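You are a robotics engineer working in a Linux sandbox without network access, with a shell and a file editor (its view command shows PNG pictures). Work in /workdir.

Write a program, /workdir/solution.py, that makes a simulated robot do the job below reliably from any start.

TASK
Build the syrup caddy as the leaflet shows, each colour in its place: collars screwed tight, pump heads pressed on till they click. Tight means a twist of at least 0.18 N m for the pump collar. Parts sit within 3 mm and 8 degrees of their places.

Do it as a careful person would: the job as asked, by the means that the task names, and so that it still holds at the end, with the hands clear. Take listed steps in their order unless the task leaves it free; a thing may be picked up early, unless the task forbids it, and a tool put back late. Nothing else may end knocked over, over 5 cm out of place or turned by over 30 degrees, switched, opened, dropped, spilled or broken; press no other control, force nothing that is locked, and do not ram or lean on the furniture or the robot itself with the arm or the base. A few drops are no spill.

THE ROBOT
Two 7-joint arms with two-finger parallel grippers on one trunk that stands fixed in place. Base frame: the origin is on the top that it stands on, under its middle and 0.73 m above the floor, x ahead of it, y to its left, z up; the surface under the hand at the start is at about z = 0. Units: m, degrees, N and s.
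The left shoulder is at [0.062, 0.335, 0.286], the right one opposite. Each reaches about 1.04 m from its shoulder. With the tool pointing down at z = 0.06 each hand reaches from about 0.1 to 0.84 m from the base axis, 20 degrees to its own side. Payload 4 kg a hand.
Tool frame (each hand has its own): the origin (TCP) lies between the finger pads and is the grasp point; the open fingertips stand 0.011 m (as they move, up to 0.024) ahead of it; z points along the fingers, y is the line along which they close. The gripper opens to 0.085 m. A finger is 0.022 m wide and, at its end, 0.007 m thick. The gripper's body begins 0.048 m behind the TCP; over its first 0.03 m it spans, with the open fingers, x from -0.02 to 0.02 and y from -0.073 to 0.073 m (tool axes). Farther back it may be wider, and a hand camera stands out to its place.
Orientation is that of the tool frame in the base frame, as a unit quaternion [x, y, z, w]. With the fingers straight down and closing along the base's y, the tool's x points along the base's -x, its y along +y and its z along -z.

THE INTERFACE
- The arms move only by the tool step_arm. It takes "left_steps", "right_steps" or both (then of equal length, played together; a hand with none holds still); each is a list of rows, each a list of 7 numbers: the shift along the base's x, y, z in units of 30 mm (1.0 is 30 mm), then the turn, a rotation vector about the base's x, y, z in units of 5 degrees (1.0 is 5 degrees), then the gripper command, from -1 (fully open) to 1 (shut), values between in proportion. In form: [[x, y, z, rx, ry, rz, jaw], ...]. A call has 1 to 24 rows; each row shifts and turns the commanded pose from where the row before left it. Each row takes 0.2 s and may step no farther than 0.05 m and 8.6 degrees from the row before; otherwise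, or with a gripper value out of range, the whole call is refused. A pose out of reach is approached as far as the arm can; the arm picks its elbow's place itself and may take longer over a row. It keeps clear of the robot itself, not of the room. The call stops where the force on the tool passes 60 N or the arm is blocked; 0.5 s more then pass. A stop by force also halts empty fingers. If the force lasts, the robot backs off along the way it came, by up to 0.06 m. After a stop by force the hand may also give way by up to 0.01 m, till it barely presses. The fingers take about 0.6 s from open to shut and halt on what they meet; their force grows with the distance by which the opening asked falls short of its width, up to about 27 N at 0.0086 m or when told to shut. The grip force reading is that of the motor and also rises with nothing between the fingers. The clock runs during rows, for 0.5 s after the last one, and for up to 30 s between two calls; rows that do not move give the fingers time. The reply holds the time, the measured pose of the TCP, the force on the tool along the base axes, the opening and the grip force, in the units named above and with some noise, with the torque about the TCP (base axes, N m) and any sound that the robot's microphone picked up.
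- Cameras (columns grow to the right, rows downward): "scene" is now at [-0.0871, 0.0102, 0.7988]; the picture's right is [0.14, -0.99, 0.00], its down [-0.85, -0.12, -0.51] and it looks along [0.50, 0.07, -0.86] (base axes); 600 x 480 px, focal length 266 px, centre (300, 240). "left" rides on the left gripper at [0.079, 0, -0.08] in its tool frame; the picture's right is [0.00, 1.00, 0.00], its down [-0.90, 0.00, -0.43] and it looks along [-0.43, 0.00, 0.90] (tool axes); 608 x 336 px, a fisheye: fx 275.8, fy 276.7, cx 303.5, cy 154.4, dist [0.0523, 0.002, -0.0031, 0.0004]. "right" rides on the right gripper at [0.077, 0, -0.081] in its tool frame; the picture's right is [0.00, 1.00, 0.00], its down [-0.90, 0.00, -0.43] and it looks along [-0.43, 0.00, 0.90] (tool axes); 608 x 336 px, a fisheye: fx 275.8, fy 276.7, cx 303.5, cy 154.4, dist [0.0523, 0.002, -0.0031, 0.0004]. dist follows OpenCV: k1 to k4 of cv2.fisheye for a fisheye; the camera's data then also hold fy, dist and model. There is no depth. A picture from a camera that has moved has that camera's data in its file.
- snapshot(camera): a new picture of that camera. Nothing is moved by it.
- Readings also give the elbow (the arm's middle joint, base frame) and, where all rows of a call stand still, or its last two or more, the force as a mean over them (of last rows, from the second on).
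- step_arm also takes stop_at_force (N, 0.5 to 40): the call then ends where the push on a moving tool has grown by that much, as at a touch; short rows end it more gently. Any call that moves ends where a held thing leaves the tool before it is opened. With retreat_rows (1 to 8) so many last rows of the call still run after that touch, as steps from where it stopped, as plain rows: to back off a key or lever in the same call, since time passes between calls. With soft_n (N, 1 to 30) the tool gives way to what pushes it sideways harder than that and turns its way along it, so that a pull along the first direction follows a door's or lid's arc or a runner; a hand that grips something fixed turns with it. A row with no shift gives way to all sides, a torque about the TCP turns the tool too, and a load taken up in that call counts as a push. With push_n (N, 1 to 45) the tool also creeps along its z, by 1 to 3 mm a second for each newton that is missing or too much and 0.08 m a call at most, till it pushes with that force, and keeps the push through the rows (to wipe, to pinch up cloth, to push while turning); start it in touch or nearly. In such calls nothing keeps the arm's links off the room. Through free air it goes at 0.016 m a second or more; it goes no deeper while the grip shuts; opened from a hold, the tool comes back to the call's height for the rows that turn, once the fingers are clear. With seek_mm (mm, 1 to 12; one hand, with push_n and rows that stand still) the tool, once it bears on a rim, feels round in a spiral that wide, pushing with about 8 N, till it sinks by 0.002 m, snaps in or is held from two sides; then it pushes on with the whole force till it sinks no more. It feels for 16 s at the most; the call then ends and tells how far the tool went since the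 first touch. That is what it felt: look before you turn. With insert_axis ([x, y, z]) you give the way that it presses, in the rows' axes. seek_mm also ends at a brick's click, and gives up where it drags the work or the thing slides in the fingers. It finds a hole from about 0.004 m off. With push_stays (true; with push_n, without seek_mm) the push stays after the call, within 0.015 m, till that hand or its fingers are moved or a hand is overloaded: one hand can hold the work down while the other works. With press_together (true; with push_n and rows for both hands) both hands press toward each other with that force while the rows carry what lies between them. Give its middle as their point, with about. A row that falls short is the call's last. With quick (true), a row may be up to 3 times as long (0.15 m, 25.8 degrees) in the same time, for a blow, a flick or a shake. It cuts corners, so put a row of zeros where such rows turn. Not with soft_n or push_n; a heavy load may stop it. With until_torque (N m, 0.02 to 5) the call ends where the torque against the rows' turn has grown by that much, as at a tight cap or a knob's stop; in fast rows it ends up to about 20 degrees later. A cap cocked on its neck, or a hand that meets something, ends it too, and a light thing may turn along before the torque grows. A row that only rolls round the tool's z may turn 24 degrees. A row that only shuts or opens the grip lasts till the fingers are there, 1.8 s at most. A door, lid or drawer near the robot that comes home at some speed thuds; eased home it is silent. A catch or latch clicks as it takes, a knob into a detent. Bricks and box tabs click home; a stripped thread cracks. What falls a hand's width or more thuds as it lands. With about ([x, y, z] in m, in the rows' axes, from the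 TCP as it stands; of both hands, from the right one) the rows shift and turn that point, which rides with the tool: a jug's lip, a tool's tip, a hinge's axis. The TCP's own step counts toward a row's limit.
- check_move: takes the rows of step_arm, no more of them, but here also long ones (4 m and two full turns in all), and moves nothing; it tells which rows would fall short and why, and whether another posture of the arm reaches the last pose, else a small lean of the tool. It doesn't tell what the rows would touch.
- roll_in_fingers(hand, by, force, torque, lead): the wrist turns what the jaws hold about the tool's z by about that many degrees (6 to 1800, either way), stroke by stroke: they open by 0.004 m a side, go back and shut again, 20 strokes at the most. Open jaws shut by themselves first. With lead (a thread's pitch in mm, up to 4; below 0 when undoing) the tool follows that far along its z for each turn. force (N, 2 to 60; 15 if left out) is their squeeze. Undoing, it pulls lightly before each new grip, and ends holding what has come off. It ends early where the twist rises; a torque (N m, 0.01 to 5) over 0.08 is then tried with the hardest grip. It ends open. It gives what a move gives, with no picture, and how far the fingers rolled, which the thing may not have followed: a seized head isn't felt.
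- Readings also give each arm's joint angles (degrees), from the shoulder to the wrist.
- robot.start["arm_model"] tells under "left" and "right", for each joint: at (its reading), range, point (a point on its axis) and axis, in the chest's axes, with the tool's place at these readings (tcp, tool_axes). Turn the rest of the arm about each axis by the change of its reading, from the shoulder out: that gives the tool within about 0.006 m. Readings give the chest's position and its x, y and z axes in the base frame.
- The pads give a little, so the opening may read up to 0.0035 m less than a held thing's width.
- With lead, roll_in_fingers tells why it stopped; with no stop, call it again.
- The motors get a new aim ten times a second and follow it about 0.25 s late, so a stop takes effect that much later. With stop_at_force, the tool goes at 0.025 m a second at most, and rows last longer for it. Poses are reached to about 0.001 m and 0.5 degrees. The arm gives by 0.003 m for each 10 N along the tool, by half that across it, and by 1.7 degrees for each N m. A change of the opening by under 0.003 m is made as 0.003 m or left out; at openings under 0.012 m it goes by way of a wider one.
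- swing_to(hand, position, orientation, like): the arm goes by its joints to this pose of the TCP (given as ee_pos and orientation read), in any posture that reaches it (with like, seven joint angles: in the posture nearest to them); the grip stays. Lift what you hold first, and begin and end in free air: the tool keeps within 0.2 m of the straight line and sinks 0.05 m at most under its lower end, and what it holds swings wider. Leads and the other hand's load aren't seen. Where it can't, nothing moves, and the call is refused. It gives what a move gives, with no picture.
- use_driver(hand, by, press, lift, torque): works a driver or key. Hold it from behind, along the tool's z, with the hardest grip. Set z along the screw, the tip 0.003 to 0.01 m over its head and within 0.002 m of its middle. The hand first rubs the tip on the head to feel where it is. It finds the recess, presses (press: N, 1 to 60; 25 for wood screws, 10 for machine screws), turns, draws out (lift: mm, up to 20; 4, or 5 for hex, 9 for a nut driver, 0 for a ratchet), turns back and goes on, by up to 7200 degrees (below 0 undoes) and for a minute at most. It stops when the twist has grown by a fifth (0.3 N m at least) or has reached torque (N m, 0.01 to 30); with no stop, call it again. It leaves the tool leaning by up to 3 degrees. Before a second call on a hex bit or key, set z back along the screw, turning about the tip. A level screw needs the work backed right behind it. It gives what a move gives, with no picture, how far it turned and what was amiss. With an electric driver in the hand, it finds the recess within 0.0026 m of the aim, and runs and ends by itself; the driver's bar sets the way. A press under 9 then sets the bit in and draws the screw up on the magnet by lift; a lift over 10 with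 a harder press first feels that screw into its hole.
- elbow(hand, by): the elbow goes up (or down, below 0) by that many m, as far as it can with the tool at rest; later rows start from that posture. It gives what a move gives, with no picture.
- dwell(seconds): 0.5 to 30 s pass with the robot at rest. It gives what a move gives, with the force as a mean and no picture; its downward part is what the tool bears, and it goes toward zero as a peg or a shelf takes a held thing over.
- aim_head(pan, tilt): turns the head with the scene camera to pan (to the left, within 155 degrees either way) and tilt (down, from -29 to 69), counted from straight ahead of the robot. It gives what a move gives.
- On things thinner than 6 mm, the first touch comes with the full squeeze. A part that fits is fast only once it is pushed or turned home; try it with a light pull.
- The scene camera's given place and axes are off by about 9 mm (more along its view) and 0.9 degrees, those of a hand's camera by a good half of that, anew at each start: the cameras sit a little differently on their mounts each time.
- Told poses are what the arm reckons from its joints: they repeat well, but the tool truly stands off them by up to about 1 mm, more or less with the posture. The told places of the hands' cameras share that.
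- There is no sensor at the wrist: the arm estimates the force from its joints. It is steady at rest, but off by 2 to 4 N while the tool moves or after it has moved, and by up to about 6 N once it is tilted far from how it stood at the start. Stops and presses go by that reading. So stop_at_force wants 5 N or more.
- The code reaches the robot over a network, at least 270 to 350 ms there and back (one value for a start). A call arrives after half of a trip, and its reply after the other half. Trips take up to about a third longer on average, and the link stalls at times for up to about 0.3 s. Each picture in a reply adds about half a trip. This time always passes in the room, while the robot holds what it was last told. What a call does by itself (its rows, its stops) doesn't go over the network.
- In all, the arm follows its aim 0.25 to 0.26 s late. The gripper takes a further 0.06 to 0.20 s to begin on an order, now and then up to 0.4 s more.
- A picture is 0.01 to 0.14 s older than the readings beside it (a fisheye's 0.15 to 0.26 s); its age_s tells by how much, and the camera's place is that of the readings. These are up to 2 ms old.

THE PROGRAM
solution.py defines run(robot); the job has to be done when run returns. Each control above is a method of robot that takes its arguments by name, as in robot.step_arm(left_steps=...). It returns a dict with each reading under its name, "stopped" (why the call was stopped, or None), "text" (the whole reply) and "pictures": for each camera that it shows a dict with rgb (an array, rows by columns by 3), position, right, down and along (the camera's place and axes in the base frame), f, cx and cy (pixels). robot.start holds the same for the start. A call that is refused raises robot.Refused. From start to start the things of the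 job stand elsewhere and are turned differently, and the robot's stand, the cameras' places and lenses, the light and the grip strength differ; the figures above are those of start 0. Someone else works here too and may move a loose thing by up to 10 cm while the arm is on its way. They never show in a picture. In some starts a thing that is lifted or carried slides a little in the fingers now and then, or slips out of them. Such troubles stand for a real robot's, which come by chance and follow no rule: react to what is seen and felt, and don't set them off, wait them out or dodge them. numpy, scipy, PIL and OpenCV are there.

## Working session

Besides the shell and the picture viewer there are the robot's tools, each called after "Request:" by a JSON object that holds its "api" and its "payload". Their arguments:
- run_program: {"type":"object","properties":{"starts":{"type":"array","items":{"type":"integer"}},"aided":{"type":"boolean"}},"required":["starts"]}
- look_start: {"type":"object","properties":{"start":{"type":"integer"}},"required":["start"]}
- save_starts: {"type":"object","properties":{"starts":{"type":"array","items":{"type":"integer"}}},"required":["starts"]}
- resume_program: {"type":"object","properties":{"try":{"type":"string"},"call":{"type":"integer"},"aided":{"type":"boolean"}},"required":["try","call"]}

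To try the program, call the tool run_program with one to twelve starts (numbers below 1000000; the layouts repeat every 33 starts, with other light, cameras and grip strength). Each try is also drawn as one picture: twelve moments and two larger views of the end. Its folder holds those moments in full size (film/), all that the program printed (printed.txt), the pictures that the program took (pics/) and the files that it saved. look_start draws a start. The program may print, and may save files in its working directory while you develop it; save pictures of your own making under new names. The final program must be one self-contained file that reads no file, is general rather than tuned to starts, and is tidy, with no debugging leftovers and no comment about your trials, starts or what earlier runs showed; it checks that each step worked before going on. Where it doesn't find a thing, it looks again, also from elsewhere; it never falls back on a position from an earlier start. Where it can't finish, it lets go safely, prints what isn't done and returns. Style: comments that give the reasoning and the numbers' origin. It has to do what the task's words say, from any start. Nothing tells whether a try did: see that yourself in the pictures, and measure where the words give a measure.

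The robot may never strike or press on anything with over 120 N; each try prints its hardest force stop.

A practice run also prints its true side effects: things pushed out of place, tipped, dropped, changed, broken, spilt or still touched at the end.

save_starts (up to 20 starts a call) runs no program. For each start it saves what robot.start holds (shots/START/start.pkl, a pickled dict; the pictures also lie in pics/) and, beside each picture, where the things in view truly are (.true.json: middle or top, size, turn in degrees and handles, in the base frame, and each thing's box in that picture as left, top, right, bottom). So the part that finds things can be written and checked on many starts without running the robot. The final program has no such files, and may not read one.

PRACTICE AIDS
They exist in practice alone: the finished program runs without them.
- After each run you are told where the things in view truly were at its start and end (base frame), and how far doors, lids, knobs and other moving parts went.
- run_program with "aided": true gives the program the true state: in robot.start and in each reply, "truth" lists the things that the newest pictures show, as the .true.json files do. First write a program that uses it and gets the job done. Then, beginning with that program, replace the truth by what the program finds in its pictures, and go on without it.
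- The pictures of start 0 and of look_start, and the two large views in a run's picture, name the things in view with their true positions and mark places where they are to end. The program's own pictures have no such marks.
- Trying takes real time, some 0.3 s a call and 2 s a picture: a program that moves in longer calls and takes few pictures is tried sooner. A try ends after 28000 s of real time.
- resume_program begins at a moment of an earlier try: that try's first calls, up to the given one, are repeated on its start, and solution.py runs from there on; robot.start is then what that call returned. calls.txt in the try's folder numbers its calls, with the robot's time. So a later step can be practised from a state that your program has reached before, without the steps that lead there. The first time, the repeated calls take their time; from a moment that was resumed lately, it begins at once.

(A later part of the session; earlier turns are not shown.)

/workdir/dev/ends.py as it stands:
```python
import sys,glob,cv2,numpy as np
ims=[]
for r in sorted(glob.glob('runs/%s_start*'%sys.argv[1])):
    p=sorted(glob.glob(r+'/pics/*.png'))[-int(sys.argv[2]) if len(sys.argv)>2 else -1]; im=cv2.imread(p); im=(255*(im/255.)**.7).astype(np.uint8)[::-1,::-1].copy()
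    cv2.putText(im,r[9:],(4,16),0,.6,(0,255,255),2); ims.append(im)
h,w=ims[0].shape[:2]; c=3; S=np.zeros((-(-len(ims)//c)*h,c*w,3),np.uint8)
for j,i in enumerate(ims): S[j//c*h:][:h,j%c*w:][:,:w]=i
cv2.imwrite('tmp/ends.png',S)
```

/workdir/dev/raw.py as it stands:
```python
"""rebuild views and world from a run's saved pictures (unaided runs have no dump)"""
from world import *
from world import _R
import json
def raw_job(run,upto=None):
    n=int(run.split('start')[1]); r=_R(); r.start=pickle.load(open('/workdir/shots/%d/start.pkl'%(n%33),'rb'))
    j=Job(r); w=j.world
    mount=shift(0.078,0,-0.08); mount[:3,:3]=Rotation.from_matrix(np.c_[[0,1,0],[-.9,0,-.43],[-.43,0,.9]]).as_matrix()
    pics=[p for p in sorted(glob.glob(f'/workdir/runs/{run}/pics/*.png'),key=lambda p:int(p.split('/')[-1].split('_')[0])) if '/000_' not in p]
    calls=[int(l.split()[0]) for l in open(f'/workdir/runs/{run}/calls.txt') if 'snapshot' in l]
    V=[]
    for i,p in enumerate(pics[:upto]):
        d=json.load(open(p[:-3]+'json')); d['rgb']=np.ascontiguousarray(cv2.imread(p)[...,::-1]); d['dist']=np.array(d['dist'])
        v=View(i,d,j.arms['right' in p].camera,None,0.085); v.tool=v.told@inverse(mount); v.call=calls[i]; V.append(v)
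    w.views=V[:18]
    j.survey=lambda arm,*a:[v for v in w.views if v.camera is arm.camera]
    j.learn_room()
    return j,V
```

Request:
{"api": "run_program", "payload": {"starts": [231,232,233,234,235,236,237,238,239,240,241,242]}}

```text
start 231: the program ran to its end; ended at 1348 s after 440 calls; force stops 0; side effects: none; picture: runs/045_start231/film.png
truly, at the start (base frame, m): syrup caddy middle [0.337, 0.064, 0.023], turned -99.0 degrees; lime pump bottle middle [0.422, 0.333, 0.062], turned 111.0 degrees; syrup pump middle [0.255, -0.149, 0.078], turned -88.0 degrees; lime name plate middle [0.346, -0.265, 0.027], turned -88.0 degrees; mango pump bottle middle [0.349, 0.461, 0.062], turned 137.0 degrees; syrup pump middle [0.341, -0.146, 0.078], turned -88.0 degrees; mango name plate middle [0.432, -0.262, 0.027], turned -88.0 degrees; ginger pump bottle middle [0.333, 0.3, 0.062], turned -53.0 degrees; syrup pump middle [0.427, -0.143, 0.078], turned -88.0 degrees; ginger name plate middle [0.26, -0.268, 0.027], turned -88.0 degrees; pump collar middle [0.184, 0.306, 0.02], turned 113.0 degrees; pump head middle [0.486, -0.367, 0.012], turned -99.0 degrees; pump collar middle [0.454, -0.008, 0.011], turned -146.0 degrees; pump head middle [0.276, -0.359, 0.012], turned 76.0 degrees; pump collar middle [0.453, 0.127, 0.011], turned -112.0 degrees; pump head middle [0.343, -0.203, 0.021], turned -88.0 degrees
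truly, at the end (base frame, m): syrup caddy middle [0.337, 0.064, 0.023], turned -99.0 degrees; lime pump bottle middle [0.367, 0.149, 0.066], turned 81.0 degrees; syrup pump middle [0.354, 0.061, 0.092], turned -70.0 degrees; lime name plate middle [0.311, 0.157, 0.031], turned 82.0 degrees; mango pump bottle middle [0.354, 0.061, 0.066], turned 81.0 degrees; syrup pump middle [0.34, -0.026, 0.092], turned -55.0 degrees; mango name plate middle [0.298, 0.07, 0.031], turned 81.0 degrees; ginger pump bottle middle [0.34, -0.026, 0.066], turned -99.0 degrees; syrup pump middle [0.367, 0.149, 0.092], turned 7.0 degrees; ginger name plate middle [0.285, -0.017, 0.031], turned 81.0 degrees; pump collar middle [0.367, 0.149, 0.116], turned -9.0 degrees; pump head middle [0.354, 0.151, 0.162], turned -99.0 degrees; pump collar middle [0.354, 0.061, 0.116], turned -60.0 degrees; pump head middle [0.341, 0.063, 0.162], turned -98.0 degrees; pump collar middle [0.34, -0.026, 0.116], turned 36.0 degrees; pump head middle [0.327, -0.024, 0.162], turned -99.0 degrees
The caddy is built.

start 232: the program ran to its end; ended at 1507 s after 531 calls; force stops 0; side effects: none; picture: runs/045_start232/film.png
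truly, at the start (base frame, m): syrup caddy middle [0.38, -0.05, 0.023], turned -90.0 degrees; lime pump bottle middle [0.487, 0.086, 0.053], turned -148.0 degrees; syrup pump middle [0.289, -0.261, 0.078], turned -92.0 degrees; lime name plate middle [0.37, -0.383, 0.027], turned -92.0 degrees; mango pump bottle middle [0.558, 0.357, 0.026], turned 96.0 degrees; syrup pump middle [0.375, -0.264, 0.078], turned -92.0 degrees; mango name plate middle [0.456, -0.386, 0.027], turned -92.0 degrees; ginger pump bottle middle [0.168, 0.224, 0.026], turned 101.0 degrees; syrup pump middle [0.461, -0.267, 0.078], turned -92.0 degrees; ginger name plate middle [0.284, -0.38, 0.027], turned -92.0 degrees; pump collar middle [0.219, 0.023, 0.011], turned 45.0 degrees; pump head middle [0.498, -0.09, 0.012], turned 153.0 degrees; pump collar middle [0.355, 0.144, 0.016], turned -32.0 degrees; pump head middle [0.612, -0.308, 0.012], turned 13.0 degrees; pump collar middle [0.431, 0.309, 0.02], turned -174.0 degrees; pump head middle [0.372, -0.321, 0.021], turned -92.0 degrees
truly, at the end (base frame, m): syrup caddy middle [0.38, -0.05, 0.023], turned -90.0 degrees; lime pump bottle middle [0.396, 0.038, 0.066], turned -180.0 degrees; syrup pump middle [0.397, -0.137, 0.092], turned -63.0 degrees; lime name plate middle [0.34, 0.038, 0.031], turned 90.0 degrees; mango pump bottle middle [0.396, -0.05, 0.066], turned 0.0 degrees; syrup pump middle [0.396, -0.049, 0.092], turned -50.0 degrees; mango name plate middle [0.34, -0.05, 0.031], turned 91.0 degrees; ginger pump bottle middle [0.397, -0.137, 0.066], turned 0.0 degrees; syrup pump middle [0.397, 0.038, 0.092], turned -17.0 degrees; ginger name plate middle [0.34, -0.138, 0.031], turned 90.0 degrees; pump collar middle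 [0.396, -0.05, 0.116], turned -30.0 degrees; pump head middle [0.384, 0.038, 0.162], turned -92.0 degrees; pump collar middle [0.397, -0.137, 0.116], turned -133.0 degrees; pump head middle [0.383, -0.049, 0.162], turned -89.0 degrees; pump collar middle [0.396, 0.038, 0.116], turned 96.0 degrees; pump head middle [0.384, -0.137, 0.162], turned -90.0 degrees
The caddy is built.

start 233: the program ran to its end; ended at 1357 s after 461 calls; force stops 0; side effects: none; picture: runs/045_start233/film.png
truly, at the start (base frame, m): syrup caddy middle [0.38, -0.05, 0.023], turned -90.0 degrees; lime pump bottle middle [0.389, 0.392, 0.053], turned -154.0 degrees; syrup pump middle [0.298, -0.261, 0.078], turned -86.0 degrees; lime name plate middle [0.392, -0.374, 0.027], turned -86.0 degrees; mango pump bottle middle [0.619, 0.272, 0.053], turned -91.0 degrees; syrup pump middle [0.384, -0.255, 0.078], turned -86.0 degrees; mango name plate middle [0.478, -0.368, 0.027], turned -86.0 degrees; ginger pump bottle middle [0.486, 0.076, 0.053], turned -13.0 degrees; syrup pump middle [0.47, -0.249, 0.078], turned -86.0 degrees; ginger name plate middle [0.306, -0.38, 0.027], turned -86.0 degrees; pump collar middle [0.269, 0.04, 0.011], turned 62.0 degrees; pump head middle [0.265, -0.449, 0.012], turned -174.0 degrees; pump collar middle [0.366, 0.144, 0.02], turned -149.0 degrees; pump head middle [0.562, -0.349, 0.012], turned 170.0 degrees; pump collar middle [0.42, 0.307, 0.02], turned 16.0 degrees; pump head middle [0.387, -0.312, 0.021], turned -86.0 degrees
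truly, at the end (base frame, m): syrup caddy middle [0.38, -0.05, 0.023], turned -90.0 degrees; lime pump bottle middle [0.396, 0.038, 0.066], turned 180.0 degrees; syrup pump middle [0.397, -0.05, 0.092], turned -38.0 degrees; lime name plate middle [0.34, 0.038, 0.031], turned 90.0 degrees; mango pump bottle middle [0.396, -0.05, 0.066], turned 180.0 degrees; syrup pump middle [0.397, 0.038, 0.092], turned -54.0 degrees; mango name plate middle [0.34, -0.05, 0.031], turned 89.0 degrees; ginger pump bottle middle [0.396, -0.138, 0.066], turned 0.0 degrees; syrup pump middle [0.396, -0.138, 0.092], turned -86.0 degrees; ginger name plate middle [0.34, -0.138, 0.031], turned 90.0 degrees; pump collar middle [0.396, -0.138, 0.116], turned 29.0 degrees; pump head middle [0.384, 0.038, 0.162], turned -90.0 degrees; pump collar middle [0.396, -0.05, 0.116], turned -147.0 degrees; pump head middle [0.384, -0.05, 0.162], turned -89.0 degrees; pump collar middle [0.396, 0.038, 0.116], turned -27.0 degrees; pump head middle [0.383, -0.138, 0.162], turned -89.0 degrees
The caddy is built.

start 234: the program ran to its end; ended at 1485 s after 522 calls; force stops 0; side effects: none; picture: runs/045_start234/film.png
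truly, at the start (base frame, m): syrup caddy middle [0.354, 0.02, 0.023], turned -105.0 degrees; lime pump bottle middle [0.238, 0.435, 0.053], turned -179.0 degrees; syrup pump middle [0.254, -0.215, 0.078], turned -90.0 degrees; lime name plate middle [0.34, -0.334, 0.027], turned -90.0 degrees; mango pump bottle middle [0.438, 0.417, 0.062], turned 32.0 degrees; syrup pump middle [0.34, -0.215, 0.078], turned -90.0 degrees; mango name plate middle [0.426, -0.334, 0.027], turned -90.0 degrees; ginger pump bottle middle [0.349, 0.398, 0.062], turned -10.0 degrees; syrup pump middle [0.426, -0.215, 0.078], turned -90.0 degrees; ginger name plate middle [0.254, -0.334, 0.027], turned -90.0 degrees; pump collar middle [0.286, 0.228, 0.02], turned -168.0 degrees; pump head middle [0.495, -0.393, 0.012], turned 75.0 degrees; pump collar middle [0.428, 0.327, 0.02], turned -77.0 degrees; pump head middle [0.108, -0.175, 0.012], turned 66.0 degrees; pump collar middle [0.627, 0.269, 0.011], turned -77.0 degrees; pump head middle [0.339, -0.272, 0.021], turned -90.0 degrees
truly, at the end (base frame, m): syrup caddy middle [0.353, 0.02, 0.023], turned -104.0 degrees; lime pump bottle middle [0.391, 0.101, 0.066], turned 76.0 degrees; syrup pump middle [0.347, -0.068, 0.092], turned -103.0 degrees; lime name plate middle [0.337, 0.115, 0.031], turned 76.0 degrees; mango pump bottle middle [0.369, 0.016, 0.066], turned -14.0 degrees; syrup pump middle [0.391, 0.102, 0.092], turned -28.0 degrees; mango name plate middle [0.315, 0.031, 0.031], turned 76.0 degrees; ginger pump bottle middle [0.347, -0.069, 0.066], turned -15.0 degrees; syrup pump middle [0.369, 0.015, 0.092], turned -130.0 degrees; ginger name plate middle [0.293, -0.055, 0.031], turned 75.0 degrees; pump collar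 middle [0.369, 0.016, 0.116], turned 77.0 degrees; pump head middle [0.379, 0.105, 0.162], turned -103.0 degrees; pump collar middle [0.391, 0.101, 0.116], turned 178.0 degrees; pump head middle [0.357, 0.019, 0.162], turned -107.0 degrees; pump collar middle [0.347, -0.069, 0.116], turned 138.0 degrees; pump head middle [0.335, -0.065, 0.162], turned -106.0 degrees
Trying again: the white pump slipped out of the fingers.
Trying again: the black collar slipped out of the fingers.
Trying again: swing_to was refused: it found no way there; nothing moved.
The caddy is built.

start 235: the program ran to its end; ended at 1478 s after 521 calls; force stops 0; side effects: none; picture: runs/045_start235/film.png
truly, at the start (base frame, m): syrup caddy middle [0.352, -0.049, 0.023], turned -86.0 degrees; lime pump bottle middle [0.411, 0.202, 0.062], turned -157.0 degrees; syrup pump middle [0.258, -0.255, 0.078], turned -92.0 degrees; lime name plate middle [0.341, -0.377, 0.027], turned -92.0 degrees; mango pump bottle middle [0.386, 0.386, 0.053], turned -62.0 degrees; syrup pump middle [0.344, -0.258, 0.078], turned -92.0 degrees; mango name plate middle [0.427, -0.379, 0.027], turned -92.0 degrees; ginger pump bottle middle [0.178, 0.321, 0.059], turned -50.0 degrees; syrup pump middle [0.43, -0.26, 0.078], turned -92.0 degrees; ginger name plate middle [0.255, -0.374, 0.027], turned -92.0 degrees; pump collar middle [0.235, -0.021, 0.011], turned 1.0 degrees; pump head middle [0.172, -0.44, 0.012], turned -140.0 degrees; pump collar middle [0.222, 0.4, 0.011], turned 73.0 degrees; pump head middle [0.319, -0.465, 0.012], turned 176.0 degrees; pump collar middle [0.51, 0.289, 0.011], turned 128.0 degrees; pump head middle [0.342, -0.315, 0.021], turned -92.0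 degrees
truly, at the end (base frame, m): syrup caddy middle [0.352, -0.049, 0.023], turned -86.0 degrees; lime pump bottle middle [0.362, 0.04, 0.066], turned -177.0 degrees; lime name plate middle [0.306, 0.036, 0.031], turned 93.0 degrees; mango pump bottle middle [0.368, -0.047, 0.066], turned -86.0 degrees; syrup pump middle [0.368, -0.047, 0.092], turned -90.0 degrees; mango name plate middle [0.312, -0.052, 0.031], turned 94.0 degrees; ginger pump bottle middle [0.374, -0.135, 0.066], turned 94.0 degrees; syrup pump middle [0.361, 0.04, 0.092], turned -13.0 degrees; ginger name plate middle [0.317, -0.139, 0.031], turned 94.0 degrees; pump collar middle [0.374, -0.135, 0.116], turned 27.0 degrees; pump head middle [0.348, 0.04, 0.162], turned -86.0 degrees; pump collar middle [0.368, -0.047, 0.116], turned 46.0 degrees; pump head middle [0.355, -0.048, 0.162], turned -88.0 degrees; pump collar middle [0.362, 0.04, 0.116], turned 115.0 degrees; pump head middle [0.361, -0.136, 0.162], turned -88.0 degrees
The caddy is built.

start 236: the program ran to its end; ended at 1500 s after 507 calls; force stops 0; side effects: none; picture: runs/045_start236/film.png
truly, at the start (base frame, m): syrup caddy middle [0.369, -0.009, 0.023], turned -90.0 degrees; lime pump bottle middle [0.215, 0.39, 0.053], turned 107.0 degrees; syrup pump middle [0.304, -0.215, 0.078], turned -90.0 degrees; lime name plate middle [0.39, -0.334, 0.027], turned -90.0 degrees; mango pump bottle middle [0.416, 0.418, 0.058], turned -49.0 degrees; syrup pump middle [0.39, -0.215, 0.078], turned -90.0 degrees; mango name plate middle [0.476, -0.334, 0.027], turned -90.0 degrees; ginger pump bottle middle [0.354, 0.215, 0.062], turned 67.0 degrees; syrup pump middle [0.476, -0.215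, 0.078], turned -90.0 degrees; ginger name plate middle [0.304, -0.334, 0.027], turned -90.0 degrees; pump collar middle [0.254, 0.274, 0.018], turned 153.0 degrees; pump head middle [0.572, -0.294, 0.012], turned -32.0 degrees; pump collar middle [0.483, 0.114, 0.011], turned 110.0 degrees; pump head middle [0.101, -0.184, 0.012], turned 45.0 degrees; pump collar middle [0.433, 0.179, 0.016], turned -106.0 degrees; pump head middle [0.389, -0.272, 0.021], turned -90.0 degrees
truly, at the end (base frame, m): syrup caddy middle [0.368, -0.011, 0.023], turned -90.0 degrees; lime pump bottle middle [0.384, 0.078, 0.066], turned -180.0 degrees; syrup pump middle [0.385, -0.098, 0.092], turned -98.0 degrees; lime name plate middle [0.328, 0.077, 0.031], turned 90.0 degrees; mango pump bottle middle [0.384, -0.011, 0.066], turned -90.0 degrees; syrup pump middle [0.385, -0.011, 0.092], turned -73.0 degrees; mango name plate middle [0.328, -0.011, 0.031], turned 90.0 degrees; ginger pump bottle middle [0.384, -0.098, 0.066], turned 90.0 degrees; syrup pump middle [0.385, 0.078, 0.092], turned -13.0 degrees; ginger name plate middle [0.328, -0.098, 0.031], turned 90.0 degrees; pump collar middle [0.384, -0.011, 0.116], turned -111.0 degrees; pump head middle [0.372, 0.078, 0.162], turned -89.0 degrees; pump collar middle [0.384, 0.078, 0.116], turned 98.0 degrees; pump head middle [0.372, -0.011, 0.162], turned -90.0 degrees; pump collar middle [0.384, -0.098, 0.116], turned -150.0 degrees; pump head middle [0.372, -0.098, 0.162], turned -89.0 degrees
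The caddy is built.

start 237: the program ran to its end; ended at 1353 s after 460 calls; force stops 0; side effects: none; picture: runs/045_start237/film.png
truly, at the start (base frame, m): syrup caddy middle [0.372, 0.006, 0.023], turned -98.0 degrees; lime pump bottle middle [0.601, 0.283, 0.053], turned -12.0 degrees; syrup pump middle [0.304, -0.215, 0.078], turned -90.0 degrees; lime name plate middle [0.39, -0.334, 0.027], turned -90.0 degrees; mango pump bottle middle [0.474, 0.285, 0.062], turned 113.0 degrees; syrup pump middle [0.39, -0.215, 0.078], turned -90.0 degrees; mango name plate middle [0.476, -0.334, 0.027], turned -90.0 degrees; ginger pump bottle middle [0.457, 0.442, 0.026], turned 90.0 degrees; syrup pump middle [0.476, -0.215, 0.078], turned -90.0 degrees; ginger name plate middle [0.304, -0.334, 0.027], turned -90.0 degrees; pump collar middle [0.195, -0.031, 0.011], turned -116.0 degrees; pump head middle [0.392, -0.418, 0.012], turned -27.0 degrees; pump collar middle [0.509, 0.208, 0.02], turned -104.0 degrees; pump head middle [0.588, -0.351, 0.012], turned 148.0 degrees; pump collar middle [0.175, 0.309, 0.011], turned -97.0 degrees; pump head middle [0.389, -0.272, 0.021], turned -90.0 degrees
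truly, at the end (base frame, m): syrup caddy middle [0.372, 0.006, 0.023], turned -98.0 degrees; lime pump bottle middle [0.4, 0.092, 0.066], turned -7.0 degrees; syrup pump middle [0.388, 0.004, 0.092], turned -86.0 degrees; lime name plate middle [0.344, 0.098, 0.031], turned 82.0 degrees; mango pump bottle middle [0.388, 0.004, 0.066], turned 83.0 degrees; syrup pump middle [0.399, 0.091, 0.092], turned -82.0 degrees; mango name plate middle [0.333, 0.012, 0.031], turned 82.0 degrees; ginger pump bottle middle [0.377, -0.083, 0.066], turned -98.0 degrees; syrup pump middle [0.377, -0.083, 0.092], turned -94.0 degrees; ginger name plate middle [0.321, -0.075, 0.031], turned 82.0 degrees; pump collar middle [0.377, -0.083, 0.116], turned -125.0 degrees; pump head middle [0.387, 0.093, 0.162], turned -97.0 degrees; pump collar middle [0.388, 0.004, 0.116], turned -52.0 degrees; pump head middle [0.375, 0.006, 0.162], turned -97.0 degrees; pump collar middle [0.4, 0.092, 0.116], turned -164.0 degrees; pump head middle [0.364, -0.081, 0.162], turned -97.0 degrees
The caddy is built.

start 238: the program ran to its end; ended at 1395 s after 458 calls; force stops 0; side effects: none; picture: runs/045_start238/film.png
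truly, at the start (base frame, m): syrup caddy middle [0.382, 0.003, 0.023], turned -94.0 degrees; lime pump bottle middle [0.407, 0.368, 0.062], turned -1.0 degrees; syrup pump middle [0.304, -0.215, 0.078], turned -90.0 degrees; lime name plate middle [0.39, -0.334, 0.027], turned -90.0 degrees; mango pump bottle middle [0.528, 0.434, 0.026], turned -117.0 degrees; syrup pump middle [0.39, -0.215, 0.078], turned -90.0 degrees; mango name plate middle [0.476, -0.334, 0.027], turned -90.0 degrees; ginger pump bottle middle [0.497, 0.106, 0.053], turned -165.0 degrees; syrup pump middle [0.476, -0.215, 0.078], turned -90.0 degrees; ginger name plate middle [0.304, -0.334, 0.027], turned -90.0 degrees; pump collar middle [0.208, 0.071, 0.011], turned 88.0 degrees; pump head middle [0.629, -0.31, 0.012], turned 77.0 degrees; pump collar middle [0.563, 0.301, 0.011], turned -2.0 degrees; pump head middle [0.199, -0.17, 0.012], turned 114.0 degrees; pump collar middle [0.338, 0.411, 0.011], turned 79.0 degrees; pump head middle [0.389, -0.272, 0.021], turned -90.0 degrees
truly, at the end (base frame, m): syrup caddy middle [0.382, 0.003, 0.023], turned -94.0 degrees; lime pump bottle middle [0.404, 0.09, 0.066], turned -5.0 degrees; syrup pump middle [0.391, -0.086, 0.092], turned -65.0 degrees; lime name plate middle [0.348, 0.094, 0.031], turned 86.0 degrees; mango pump bottle middle [0.398, 0.001, 0.066], turned 86.0 degrees; syrup pump middle [0.404, 0.09, 0.092], turned -66.0 degrees; mango name plate middle [0.342, 0.006, 0.031], turned 86.0 degrees; ginger pump bottle middle [0.391, -0.085, 0.066], turned 176.0 degrees; syrup pump middle [0.397, 0.001, 0.092], turned -65.0 degrees; ginger name plate middle [0.335, -0.081, 0.031], turned 85.0 degrees; pump collar middle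 [0.391, -0.085, 0.116], turned 41.0 degrees; pump head middle [0.391, 0.091, 0.162], turned -95.0 degrees; pump collar middle [0.404, 0.09, 0.116], turned -129.0 degrees; pump head middle [0.384, 0.003, 0.162], turned -96.0 degrees; pump collar middle [0.398, 0.001, 0.116], turned 87.0 degrees; pump head middle [0.378, -0.085, 0.162], turned -93.0 degrees
The caddy is built.

start 239: the program ran to its end; ended at 1437 s after 490 calls; force stops 0; side effects: none; picture: runs/045_start239/film.png
truly, at the start (base frame, m): syrup caddy middle [0.32, 0.059, 0.023], turned -88.0 degrees; lime pump bottle middle [0.542, 0.378, 0.053], turned -113.0 degrees; syrup pump middle [0.264, -0.149, 0.078], turned -90.0 degrees; lime name plate middle [0.349, -0.269, 0.027], turned -90.0 degrees; mango pump bottle middle [0.364, 0.388, 0.062], turned -151.0 degrees; syrup pump middle [0.35, -0.15, 0.078], turned -90.0 degrees; mango name plate middle [0.435, -0.269, 0.027], turned -90.0 degrees; ginger pump bottle middle [0.324, 0.493, 0.057], turned 101.0 degrees; syrup pump middle [0.436, -0.15, 0.078], turned -90.0 degrees; ginger name plate middle [0.263, -0.268, 0.027], turned -90.0 degrees; pump collar middle [0.217, 0.286, 0.02], turned -140.0 degrees; pump head middle [0.434, 0.009, 0.012], turned -95.0 degrees; pump collar middle [0.212, 0.463, 0.017], turned -37.0 degrees; pump head middle [0.233, -0.35, 0.012], turned 119.0 degrees; pump collar middle [0.376, 0.3, 0.02], turned 103.0 degrees; pump head middle [0.349, -0.207, 0.021], turned -90.0 degrees
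truly, at the end (base frame, m): syrup caddy middle [0.32, 0.059, 0.023], turned -88.0 degrees; lime pump bottle middle [0.334, 0.147, 0.066], turned -178.0 degrees; lime name plate middle [0.277, 0.145, 0.031], turned 91.0 degrees; mango pump bottle middle [0.337, 0.059, 0.066], turned 92.0 degrees; syrup pump middle [0.337, 0.059, 0.092], turned -30.0 degrees; mango name plate middle [0.28, 0.057, 0.031], turned 91.0 degrees; ginger pump bottle middle [0.339, -0.029, 0.066], turned 2.0 degrees; syrup pump middle [0.333, 0.147, 0.092], turned -107.0 degrees; ginger name plate middle [0.283, -0.03, 0.031], turned 91.0 degrees; pump collar middle [0.337, 0.059, 0.116], turned -159.0 degrees; pump head middle [0.32, 0.146, 0.162], turned -89.0 degrees; pump collar middle [0.334, 0.147, 0.116], turned -62.0 degrees; pump head middle [0.324, 0.058, 0.162], turned -88.0 degrees; pump collar middle [0.339, -0.029, 0.116], turned -38.0 degrees; pump head middle [0.326, -0.03, 0.162], turned -87.0 degrees
Trying again: the fingers didn't close on the black collar as they should.
Trying again: the caddy isn't where it was.
The caddy is built.

start 240: the program ran to its end; ended at 1290 s after 433 calls; force stops 0; side effects: none; picture: runs/045_start240/film.png
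truly, at the start (base frame, m): syrup caddy middle [0.37, 0.028, 0.023], turned -92.0 degrees; lime pump bottle middle [0.355, 0.44, 0.057], turned 108.0 degrees; syrup pump middle [0.304, -0.215, 0.078], turned -90.0 degrees; lime name plate middle [0.39, -0.334, 0.027], turned -90.0 degrees; mango pump bottle middle [0.462, 0.45, 0.057], turned -124.0 degrees; syrup pump middle [0.39, -0.215, 0.078], turned -90.0 degrees; mango name plate middle [0.476, -0.334, 0.027], turned -90.0 degrees; ginger pump bottle middle [0.188, 0.384, 0.053], turned 43.0 degrees; syrup pump middle [0.476, -0.215, 0.078], turned -90.0 degrees; ginger name plate middle [0.304, -0.334, 0.027], turned -90.0 degrees; pump collar middle [0.316, 0.227, 0.02], turned 51.0 degrees; pump head middle [0.209, -0.187, 0.012], turned 85.0 degrees; pump collar middle [0.507, 0.288, 0.017], turned -124.0 degrees; pump head middle [0.593, -0.312, 0.012], turned -34.0 degrees; pump collar middle [0.494, 0.123, 0.011], turned -89.0 degrees; pump head middle [0.389, -0.272, 0.021], turned -90.0 degrees
truly, at the end (base frame, m): syrup caddy middle [0.37, 0.028, 0.023], turned -92.0 degrees; lime pump bottle middle [0.389, 0.115, 0.066], turned 88.0 degrees; syrup pump middle [0.383, -0.06, 0.092], turned -68.0 degrees; lime name plate middle [0.333, 0.118, 0.031], turned 87.0 degrees; mango pump bottle middle [0.386, 0.028, 0.066], turned 178.0 degrees; syrup pump middle [0.39, 0.115, 0.092], turned -65.0 degrees; mango name plate middle [0.33, 0.03, 0.031], turned 88.0 degrees; ginger pump bottle middle [0.383, -0.061, 0.066], turned 88.0 degrees; syrup pump middle [0.385, 0.028, 0.092], turned -90.0 degrees; ginger name plate middle [0.326, -0.058, 0.031], turned 88.0 degrees; pump collar middle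 [0.383, -0.061, 0.116], turned -13.0 degrees; pump head middle [0.377, 0.116, 0.162], turned -94.0 degrees; pump collar middle [0.389, 0.115, 0.116], turned -144.0 degrees; pump head middle [0.372, 0.028, 0.162], turned -91.0 degrees; pump collar middle [0.386, 0.028, 0.116], turned -137.0 degrees; pump head middle [0.369, -0.06, 0.162], turned -91.0 degrees
The caddy is built.

start 241: the program ran to its end; ended at 1582 s after 534 calls; force stops 0; side effects: none; picture: runs/045_start241/film.png
truly, at the start (base frame, m): syrup caddy middle [0.38, 0.02, 0.023], turned -80.0 degrees; lime pump bottle middle [0.189, 0.423, 0.053], turned 156.0 degrees; syrup pump middle [0.293, -0.191, 0.078], turned -92.0 degrees; lime name plate middle [0.374, -0.314, 0.027], turned -92.0 degrees; mango pump bottle middle [0.473, 0.428, 0.053], turned -58.0 degrees; syrup pump middle [0.379, -0.195, 0.078], turned -92.0 degrees; mango name plate middle [0.459, -0.317, 0.027], turned -92.0 degrees; ginger pump bottle middle [0.595, 0.288, 0.026], turned 98.0 degrees; syrup pump middle [0.465, -0.198, 0.078], turned -92.0 degrees; ginger name plate middle [0.288, -0.31, 0.027], turned -92.0 degrees; pump collar middle [0.205, 0.272, 0.011], turned 73.0 degrees; pump head middle [0.601, -0.377, 0.012], turned 40.0 degrees; pump collar middle [0.262, 0.354, 0.02], turned 94.0 degrees; pump head middle [0.583, -0.252, 0.012], turned 4.0 degrees; pump collar middle [0.292, 0.442, 0.011], turned 65.0 degrees; pump head middle [0.375, -0.252, 0.021], turned -92.0 degrees
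truly, at the end (base frame, m): syrup caddy middle [0.38, 0.02, 0.023], turned -80.0 degrees; lime pump bottle middle [0.38, 0.11, 0.066], turned -170.0 degrees; syrup pump middle [0.396, 0.022, 0.092], turned -22.0 degrees; lime name plate middle [0.324, 0.099, 0.031], turned 100.0 degrees; mango pump bottle middle [0.396, 0.023, 0.066], turned -80.0 degrees; syrup pump middle [0.38, 0.11, 0.092], turned -38.0 degrees; mango name plate middle [0.34, 0.013, 0.031], turned 100.0 degrees; ginger pump bottle middle [0.411, -0.064, 0.066], turned -170.0 degrees; syrup pump middle [0.411, -0.064, 0.092], turned -94.0 degrees; ginger name plate middle [0.356, -0.073, 0.031], turned 101.0 degrees; pump collar middle [0.38, 0.11, 0.116], turned 32.0 degrees; pump head middle [0.367, 0.108, 0.162], turned -79.0 degrees; pump collar middle [0.396, 0.023, 0.116], turned 93.0 degrees; pump head middle [0.383, 0.021, 0.162], turned -82.0 degrees; pump collar middle [0.411, -0.064, 0.116], turned -16.0 degrees; pump head middle [0.398, -0.067, 0.162], turned -78.0 degrees
Trying again: no way was found to get the ginger bottle to its place.
Trying again: no way was found to get the ginger bottle to its place.
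The caddy is built.

start 242: the program ran to its end; ended at 2400 s after 819 calls; force stops 0; side effects: none; picture: runs/045_start242/film.png
truly, at the start (base frame, m): syrup caddy middle [0.324, 0.039, 0.023], turned -92.0 degrees; lime pump bottle middle [0.206, 0.496, 0.026], turned 145.0 degrees; syrup pump middle [0.254, -0.165, 0.078], turned -90.0 degrees; lime name plate middle [0.34, -0.284, 0.027], turned -90.0 degrees; mango pump bottle middle [0.508, 0.448, 0.026], turned 22.0 degrees; syrup pump middle [0.34, -0.165, 0.078], turned -90.0 degrees; mango name plate middle [0.426, -0.284, 0.027], turned -90.0 degrees; syrup pump middle [0.426, -0.165, 0.078], turned -90.0 degrees; ginger name plate middle [0.254, -0.284, 0.027], turned -90.0 degrees; pump collar middle [0.264, 0.23, 0.015], turned 120.0 degrees; pump head middle [0.423, -0.032, 0.012], turned -156.0 degrees; pump collar middle [0.347, 0.24, 0.016], turned 69.0 degrees; pump head middle [0.192, -0.108, 0.012], turned 171.0 degrees; pump collar middle [0.426, 0.151, 0.011], turned -26.0 degrees; pump head middle [0.339, -0.222, 0.021], turned -90.0 degrees; caddy leaflet middle [0.584, 0.054, 0.133], turned -90.0 degrees
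truly, at the end (base frame, m): syrup caddy middle [0.325, 0.039, 0.023], turned -92.0 degrees; lime pump bottle middle [0.344, 0.127, 0.066], turned -2.0 degrees; syrup pump middle [0.341, 0.038, 0.092], turned -35.0 degrees; lime name plate middle [0.287, 0.128, 0.031], turned 88.0 degrees; mango pump bottle middle [0.341, 0.038, 0.066], turned -2.0 degrees; syrup pump middle [0.338, -0.05, 0.092], turned -63.0 degrees; mango name plate middle [0.284, 0.041, 0.031], turned 88.0 degrees; ginger pump bottle middle [0.338, -0.05, 0.066], turned 178.0 degrees; syrup pump middle [0.344, 0.127, 0.092], turned -74.0 degrees; ginger name plate middle [0.282, -0.047, 0.031], turned 88.0 degrees; pump collar middle [0.338, -0.05, 0.116], turned 59.0 degrees; pump head middle [0.331, 0.127, 0.162], turned -90.0 degrees; pump collar middle [0.341, 0.038, 0.116], turned 11.0 degrees; pump head middle [0.328, 0.038, 0.162], turned -91.0 degrees; pump collar middle [0.344, 0.127, 0.116], turned -8.0 degrees; pump head middle [0.325, -0.05, 0.162], turned -93.0 degrees
Trying again: the ginger plate slipped out of the fingers.
Trying again: the ginger head can't be found.
Trying again: the ginger head can't be found.
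The caddy is built.
```

```bash
cd /workdir; python3 dev/ends.py 045 3; cd dev; python3 leaf.py 045; ls ../runs/045_start242 | head; cat ../runs/045_start242/printed.txt | tail -20
```

```text
start231 0.97; start232 0.87; start233 0.85; start234 0.92; start235 0.87; start236 0.94; start237 0.90; start238 0.94; start239 0.97; start240 0.97; start241 0.93; start242 0.78; calls.txt
film
film.png
pics
printed.txt
solution.py
Trying again: the ginger plate slipped out of the fingers.
Trying again: the ginger head can't be found.
Trying again: the ginger head can't be found.
The caddy is built.
```

View /workdir/tmp/ends.png

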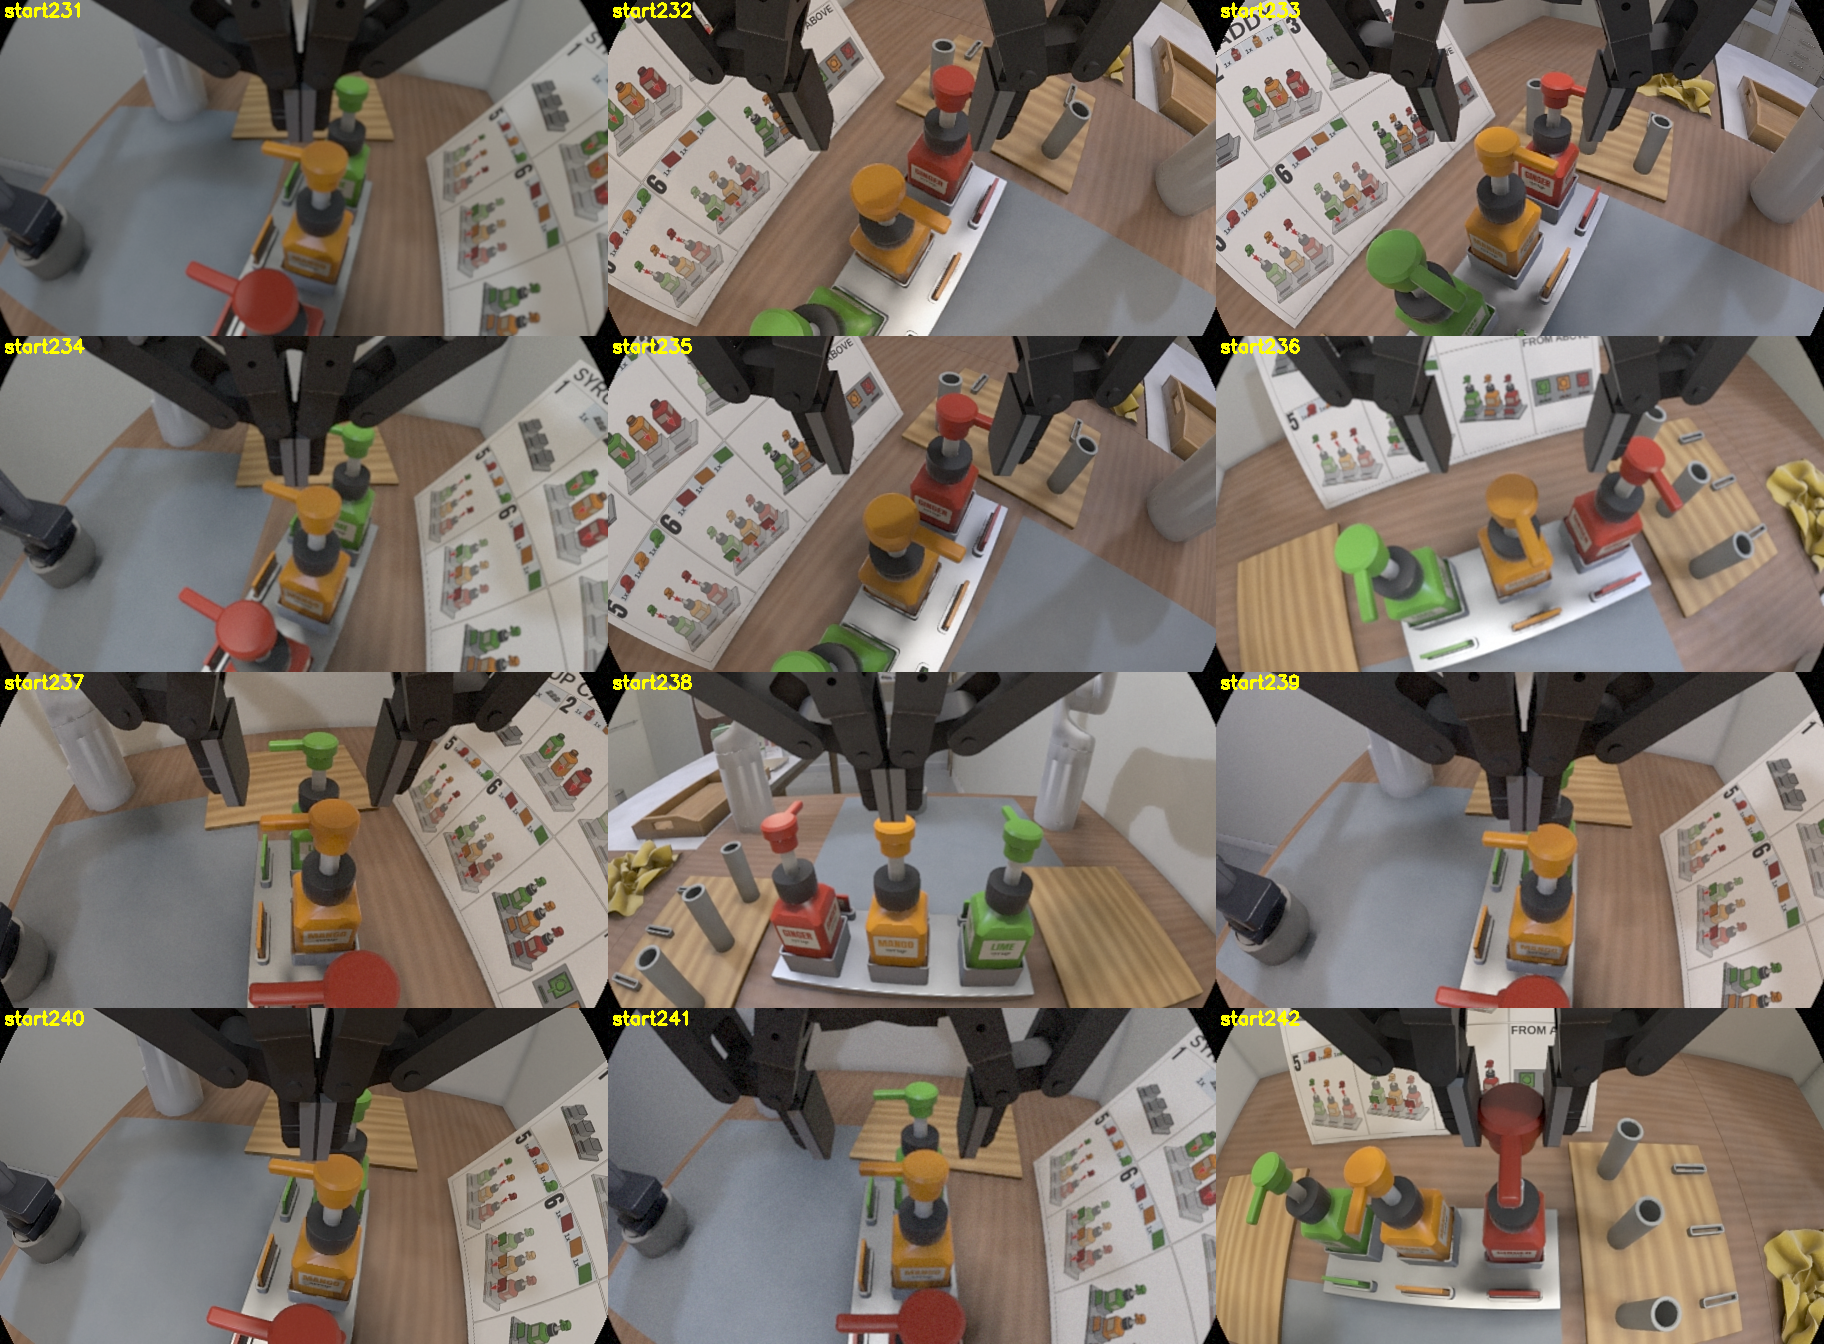

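```bash
cd /workdir; grep -n -i "snap\|click\|thud" runs/045_start242/calls.txt | head -20; awk 'NR>430' runs/045_start242/calls.txt | cut -c1-150 | head -150; cat dev/leaf.py; cat dev/raw.py
```

```text
8:8 17.4 s snapshot
10:10 20.5 s snapshot
12:12 22.8 s snapshot
15:15 27.1 s snapshot
19:19 35.2 s snapshot
22:22 39.4 s snapshot
25:25 45.0 s snapshot
28:28 50.8 s snapshot
30:30 56.1 s snapshot
36:36 78.7 s snapshot
38:38 81.8 s snapshot
40:40 83.8 s snapshot
42:42 87.0 s snapshot
44:44 93.0 s snapshot
46:46 96.2 s snapshot
48:48 100.7 s snapshot
50:50 105.4 s snapshot
52:52 110.7 s snapshot
57:57 154.9 s snapshot
59:59 159.1 s snapshot
431 1292.8 s step_arm
432 1299.3 s swing_to
433 1303.2 s swing_to
434 1306.2 s swing_to
435 1306.5 s snapshot
436 1312.4 s step_arm
437 1312.8 s snapshot
438 1314.3 s step_arm
439 1315.3 s step_arm
440 1318.8 s step_arm
441 1320.8 s step_arm
442 1323.7 s step_arm
443 1324.0 s snapshot
444 1328.6 s swing_to
445 1335.1 s step_arm
446 1337.0 s step_arm
447 1337.4 s snapshot
448 1339.5 s step_arm
449 1340.5 s step_arm
450 1342.6 s step_arm
451 1344.3 s step_arm
452 1349.2 s step_arm
453 1350.5 s step_arm
454 1352.2 s step_arm
455 1352.5 s snapshot
456 1358.3 s step_arm
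457 1359.9 s step_arm
458 1366.0 s swing_to
459 1369.8 s swing_to
460 1373.2 s swing_to
461 1373.5 s snapshot
462 1379.7 s step_arm
463 1380.0 s snapshot
464 1381.4 s step_arm
465 1384.9 s step_arm
466 1386.8 s step_arm
467 1389.7 s step_arm
468 1390.1 s snapshot
469 1396.4 s swing_to
470 1403.0 s step_arm
471 1404.6 s step_arm
472 1404.9 s snapshot
473 1407.9 s step_arm
474 1409.6 s swing_to
475 1416.3 s step_arm
476 1417.9 s step_arm
477 1418.3 s snapshot
478 1420.4 s step_arm
479 1421.4 s step_arm
480 1422.5 s step_arm
481 1423.9 s step_arm
482 1442.0 s step_arm
483 1443.3 s step_arm
484 1445.0 s step_arm
485 1445.3 s snapshot
486 1447.4 s step_arm
487 1448.8 s step_arm
488 1454.7 s swing_to
489 1455.1 s snapshot
490 1461.2 s step_arm
491 1461.5 s snapshot
492 1463.1 s step_arm
493 1466.5 s step_arm
494 1468.5 s step_arm
495 1471.4 s step_arm
496 1471.7 s snapshot
497 1475.9 s swing_to
498 1479.3 s swing_to
499 1486.0 s step_arm
500 1487.6 s step_arm
501 1488.0 s snapshot
502 1490.0 s step_arm
503 1492.9 s step_arm
504 1494.1 s step_arm
505 1495.8 s step_arm
506 1496.2 s snapshot
507 1498.2 s step_arm
508 1499.9 s step_arm
509 1503.3 s swing_to
510 1506.4 s swing_to
511 1506.8 s snapshot
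512 1512.9 s step_arm
513 1513.2 s snapshot
514 1514.7 s step_arm
515 1518.4 s step_arm
516 1520.3 s step_arm
517 1523.3 s step_arm
518 1523.7 s snapshot
519 1527.4 s swing_to
520 1531.0 s swing_to
521 1537.7 s step_arm
522 1539.2 s step_arm
523 1539.6 s snapshot
524 1541.5 s step_arm
525 1542.6 s step_arm
526 1545.4 s step_arm
527 1546.6 s step_arm
528 1548.3 s step_arm
529 1548.6 s snapshot
530 1550.7 s step_arm
531 1556.1 s swing_to
532 1559.2 s swing_to
533 1559.6 s snapshot
534 1562.4 s swing_to
535 1565.5 s swing_to
536 1565.9 s snapshot
537 1570.8 s swing_to
538 1571.2 s snapshot
539 1581.0 s swing_to
540 1585.8 s swing_to
541 1586.1 s snapshot
542 1589.6 s swing_to
543 1593.3 s swing_to
544 1593.7 s snapshot
545 1596.8 s swing_to
546 1597.2 s snapshot
547 1606.2 s swing_to
548 1609.4 s swing_to
549 1609.8 s snapshot
550 1614.2 s swing_to
551 1614.6 s snapshot
552 1618.3 s swing_to
553 1618.6 s snapshot
554 1635.7 s swing_to
555 1636.0 s snapshot
556 1638.7 s swing_to
557 1639.1 s snapshot
558 1640.9 s swing_to
559 1641.2 s snapshot
560 1644.1 s swing_to
561 1644.5 s snapshot
562 1650.1 s swing_to
563 1650.6 s snapshot
564 1653.5 s swing_to
565 1653.9 s snapshot
566 1658.2 s swing_to
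567 1658.5 s snapshot
568 1662.8 s swing_to
569 1663.2 s snapshot
570 1668.2 s swing_to
571 1668.5 s snapshot
572 1674.5 s swing_to
573 1674.8 s snapshot
574 1678.7 s swing_to
575 1679.1 s snapshot
576 1687.8 s swing_to
577 1688.2 s snapshot
578 1691.7 s swing_to
579 1692.1 s snapshot
580 1695.5 s swing_to
from raw import *
def light(run):
    mount=shift(0.078,0,-0.08); mount[:3,:3]=Rotation.from_matrix(np.c_[[0,1,0],[-.9,0,-.43],[-.43,0,.9]]).as_matrix()
    pics=[p for p in sorted(glob.glob(f'/workdir/runs/{run}/pics/*.png'),key=lambda p:int(p.split('/')[-1].split('_')[0])) if '/000_' not in p]
    cams=[Camera(),Camera()]; V=[]
    for i,p in enumerate(pics[:18]+pics[-30:]):
        d=json.load(open(p[:-3]+'json')); d['rgb']=np.ascontiguousarray(cv2.imread(p)[...,::-1]); d['dist']=np.array(d['dist'])
        v=View(i,d,cams['right' in p],None,0.085 if i<18 else 0.04); v.tool=v.told@inverse(mount); V.append(v)
    w=World(); w.views=V[:18]; w.read_leaflet(np.concatenate([calibrate(V[:9]),calibrate(V[9:18])]))
    return w,V
for d in sorted(glob.glob('/workdir/runs/0*_start*')):
    run=d.split('/')[-1]
    if run[:3] not in sys.argv[1:]: continue
    w,V=light(run)
    pts=carry(w.leaflet.pose,grid(np.arange(-200,201,5),[0],np.arange(10,291,5))[:,0]*MM)
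    def face(v):
        px=v.project(pts); ok=(v.read(v.clear,px)>0)&((pts-v.eye)@v.pose[:3,2]>0.03)
        g=v.rgb.astype(np.float32).sum(-1); a=v.read(g,px).astype(np.float32)
        return (cv2.GaussianBlur(a,(0,0),1)-cv2.GaussianBlur(a,(0,0),4)).clip(-40,40),ok
    F=[face(v) for v in V]
    ref=np.ma.median(np.ma.array([a for a,_ in F[:18]],mask=[~ok for _,ok in F[:18]]),0).filled(0)
    c=[np.corrcoef(a[ok],ref[ok])[0,1] for a,ok in F[18:] if ok.mean()>.25]
    print(run[4:],'%.2f'%max(c[-8:] or [np.nan]),end='; ',flush=True)
"""rebuild views and world from a run's saved pictures (unaided runs have no dump)"""
from world import *
from world import _R
import json
def raw_job(run,upto=None):
    n=int(run.split('start')[1]); r=_R(); r.start=pickle.load(open('/workdir/shots/%d/start.pkl'%(n%33),'rb'))
    j=Job(r); w=j.world
    mount=shift(0.078,0,-0.08); mount[:3,:3]=Rotation.from_matrix(np.c_[[0,1,0],[-.9,0,-.43],[-.43,0,.9]]).as_matrix()
    pics=[p for p in sorted(glob.glob(f'/workdir/runs/{run}/pics/*.png'),key=lambda p:int(p.split('/')[-1].split('_')[0])) if '/000_' not in p]
    calls=[int(l.split()[0]) for l in open(f'/workdir/runs/{run}/calls.txt') if 'snapshot' in l]
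    V=[]
    for i,p in enumerate(pics[:upto]):
        d=json.load(open(p[:-3]+'json')); d['rgb']=np.ascontiguousarray(cv2.imread(p)[...,::-1]); d['dist']=np.array(d['dist'])
        v=View(i,d,j.arms['right' in p].camera,None,0.085); v.tool=v.told@inverse(mount); v.call=calls[i]; V.append(v)
    w.views=V[:18]
    j.survey=lambda arm,*a:[v for v in w.views if v.camera is arm.camera]
    j.learn_room()
    return j,V
```

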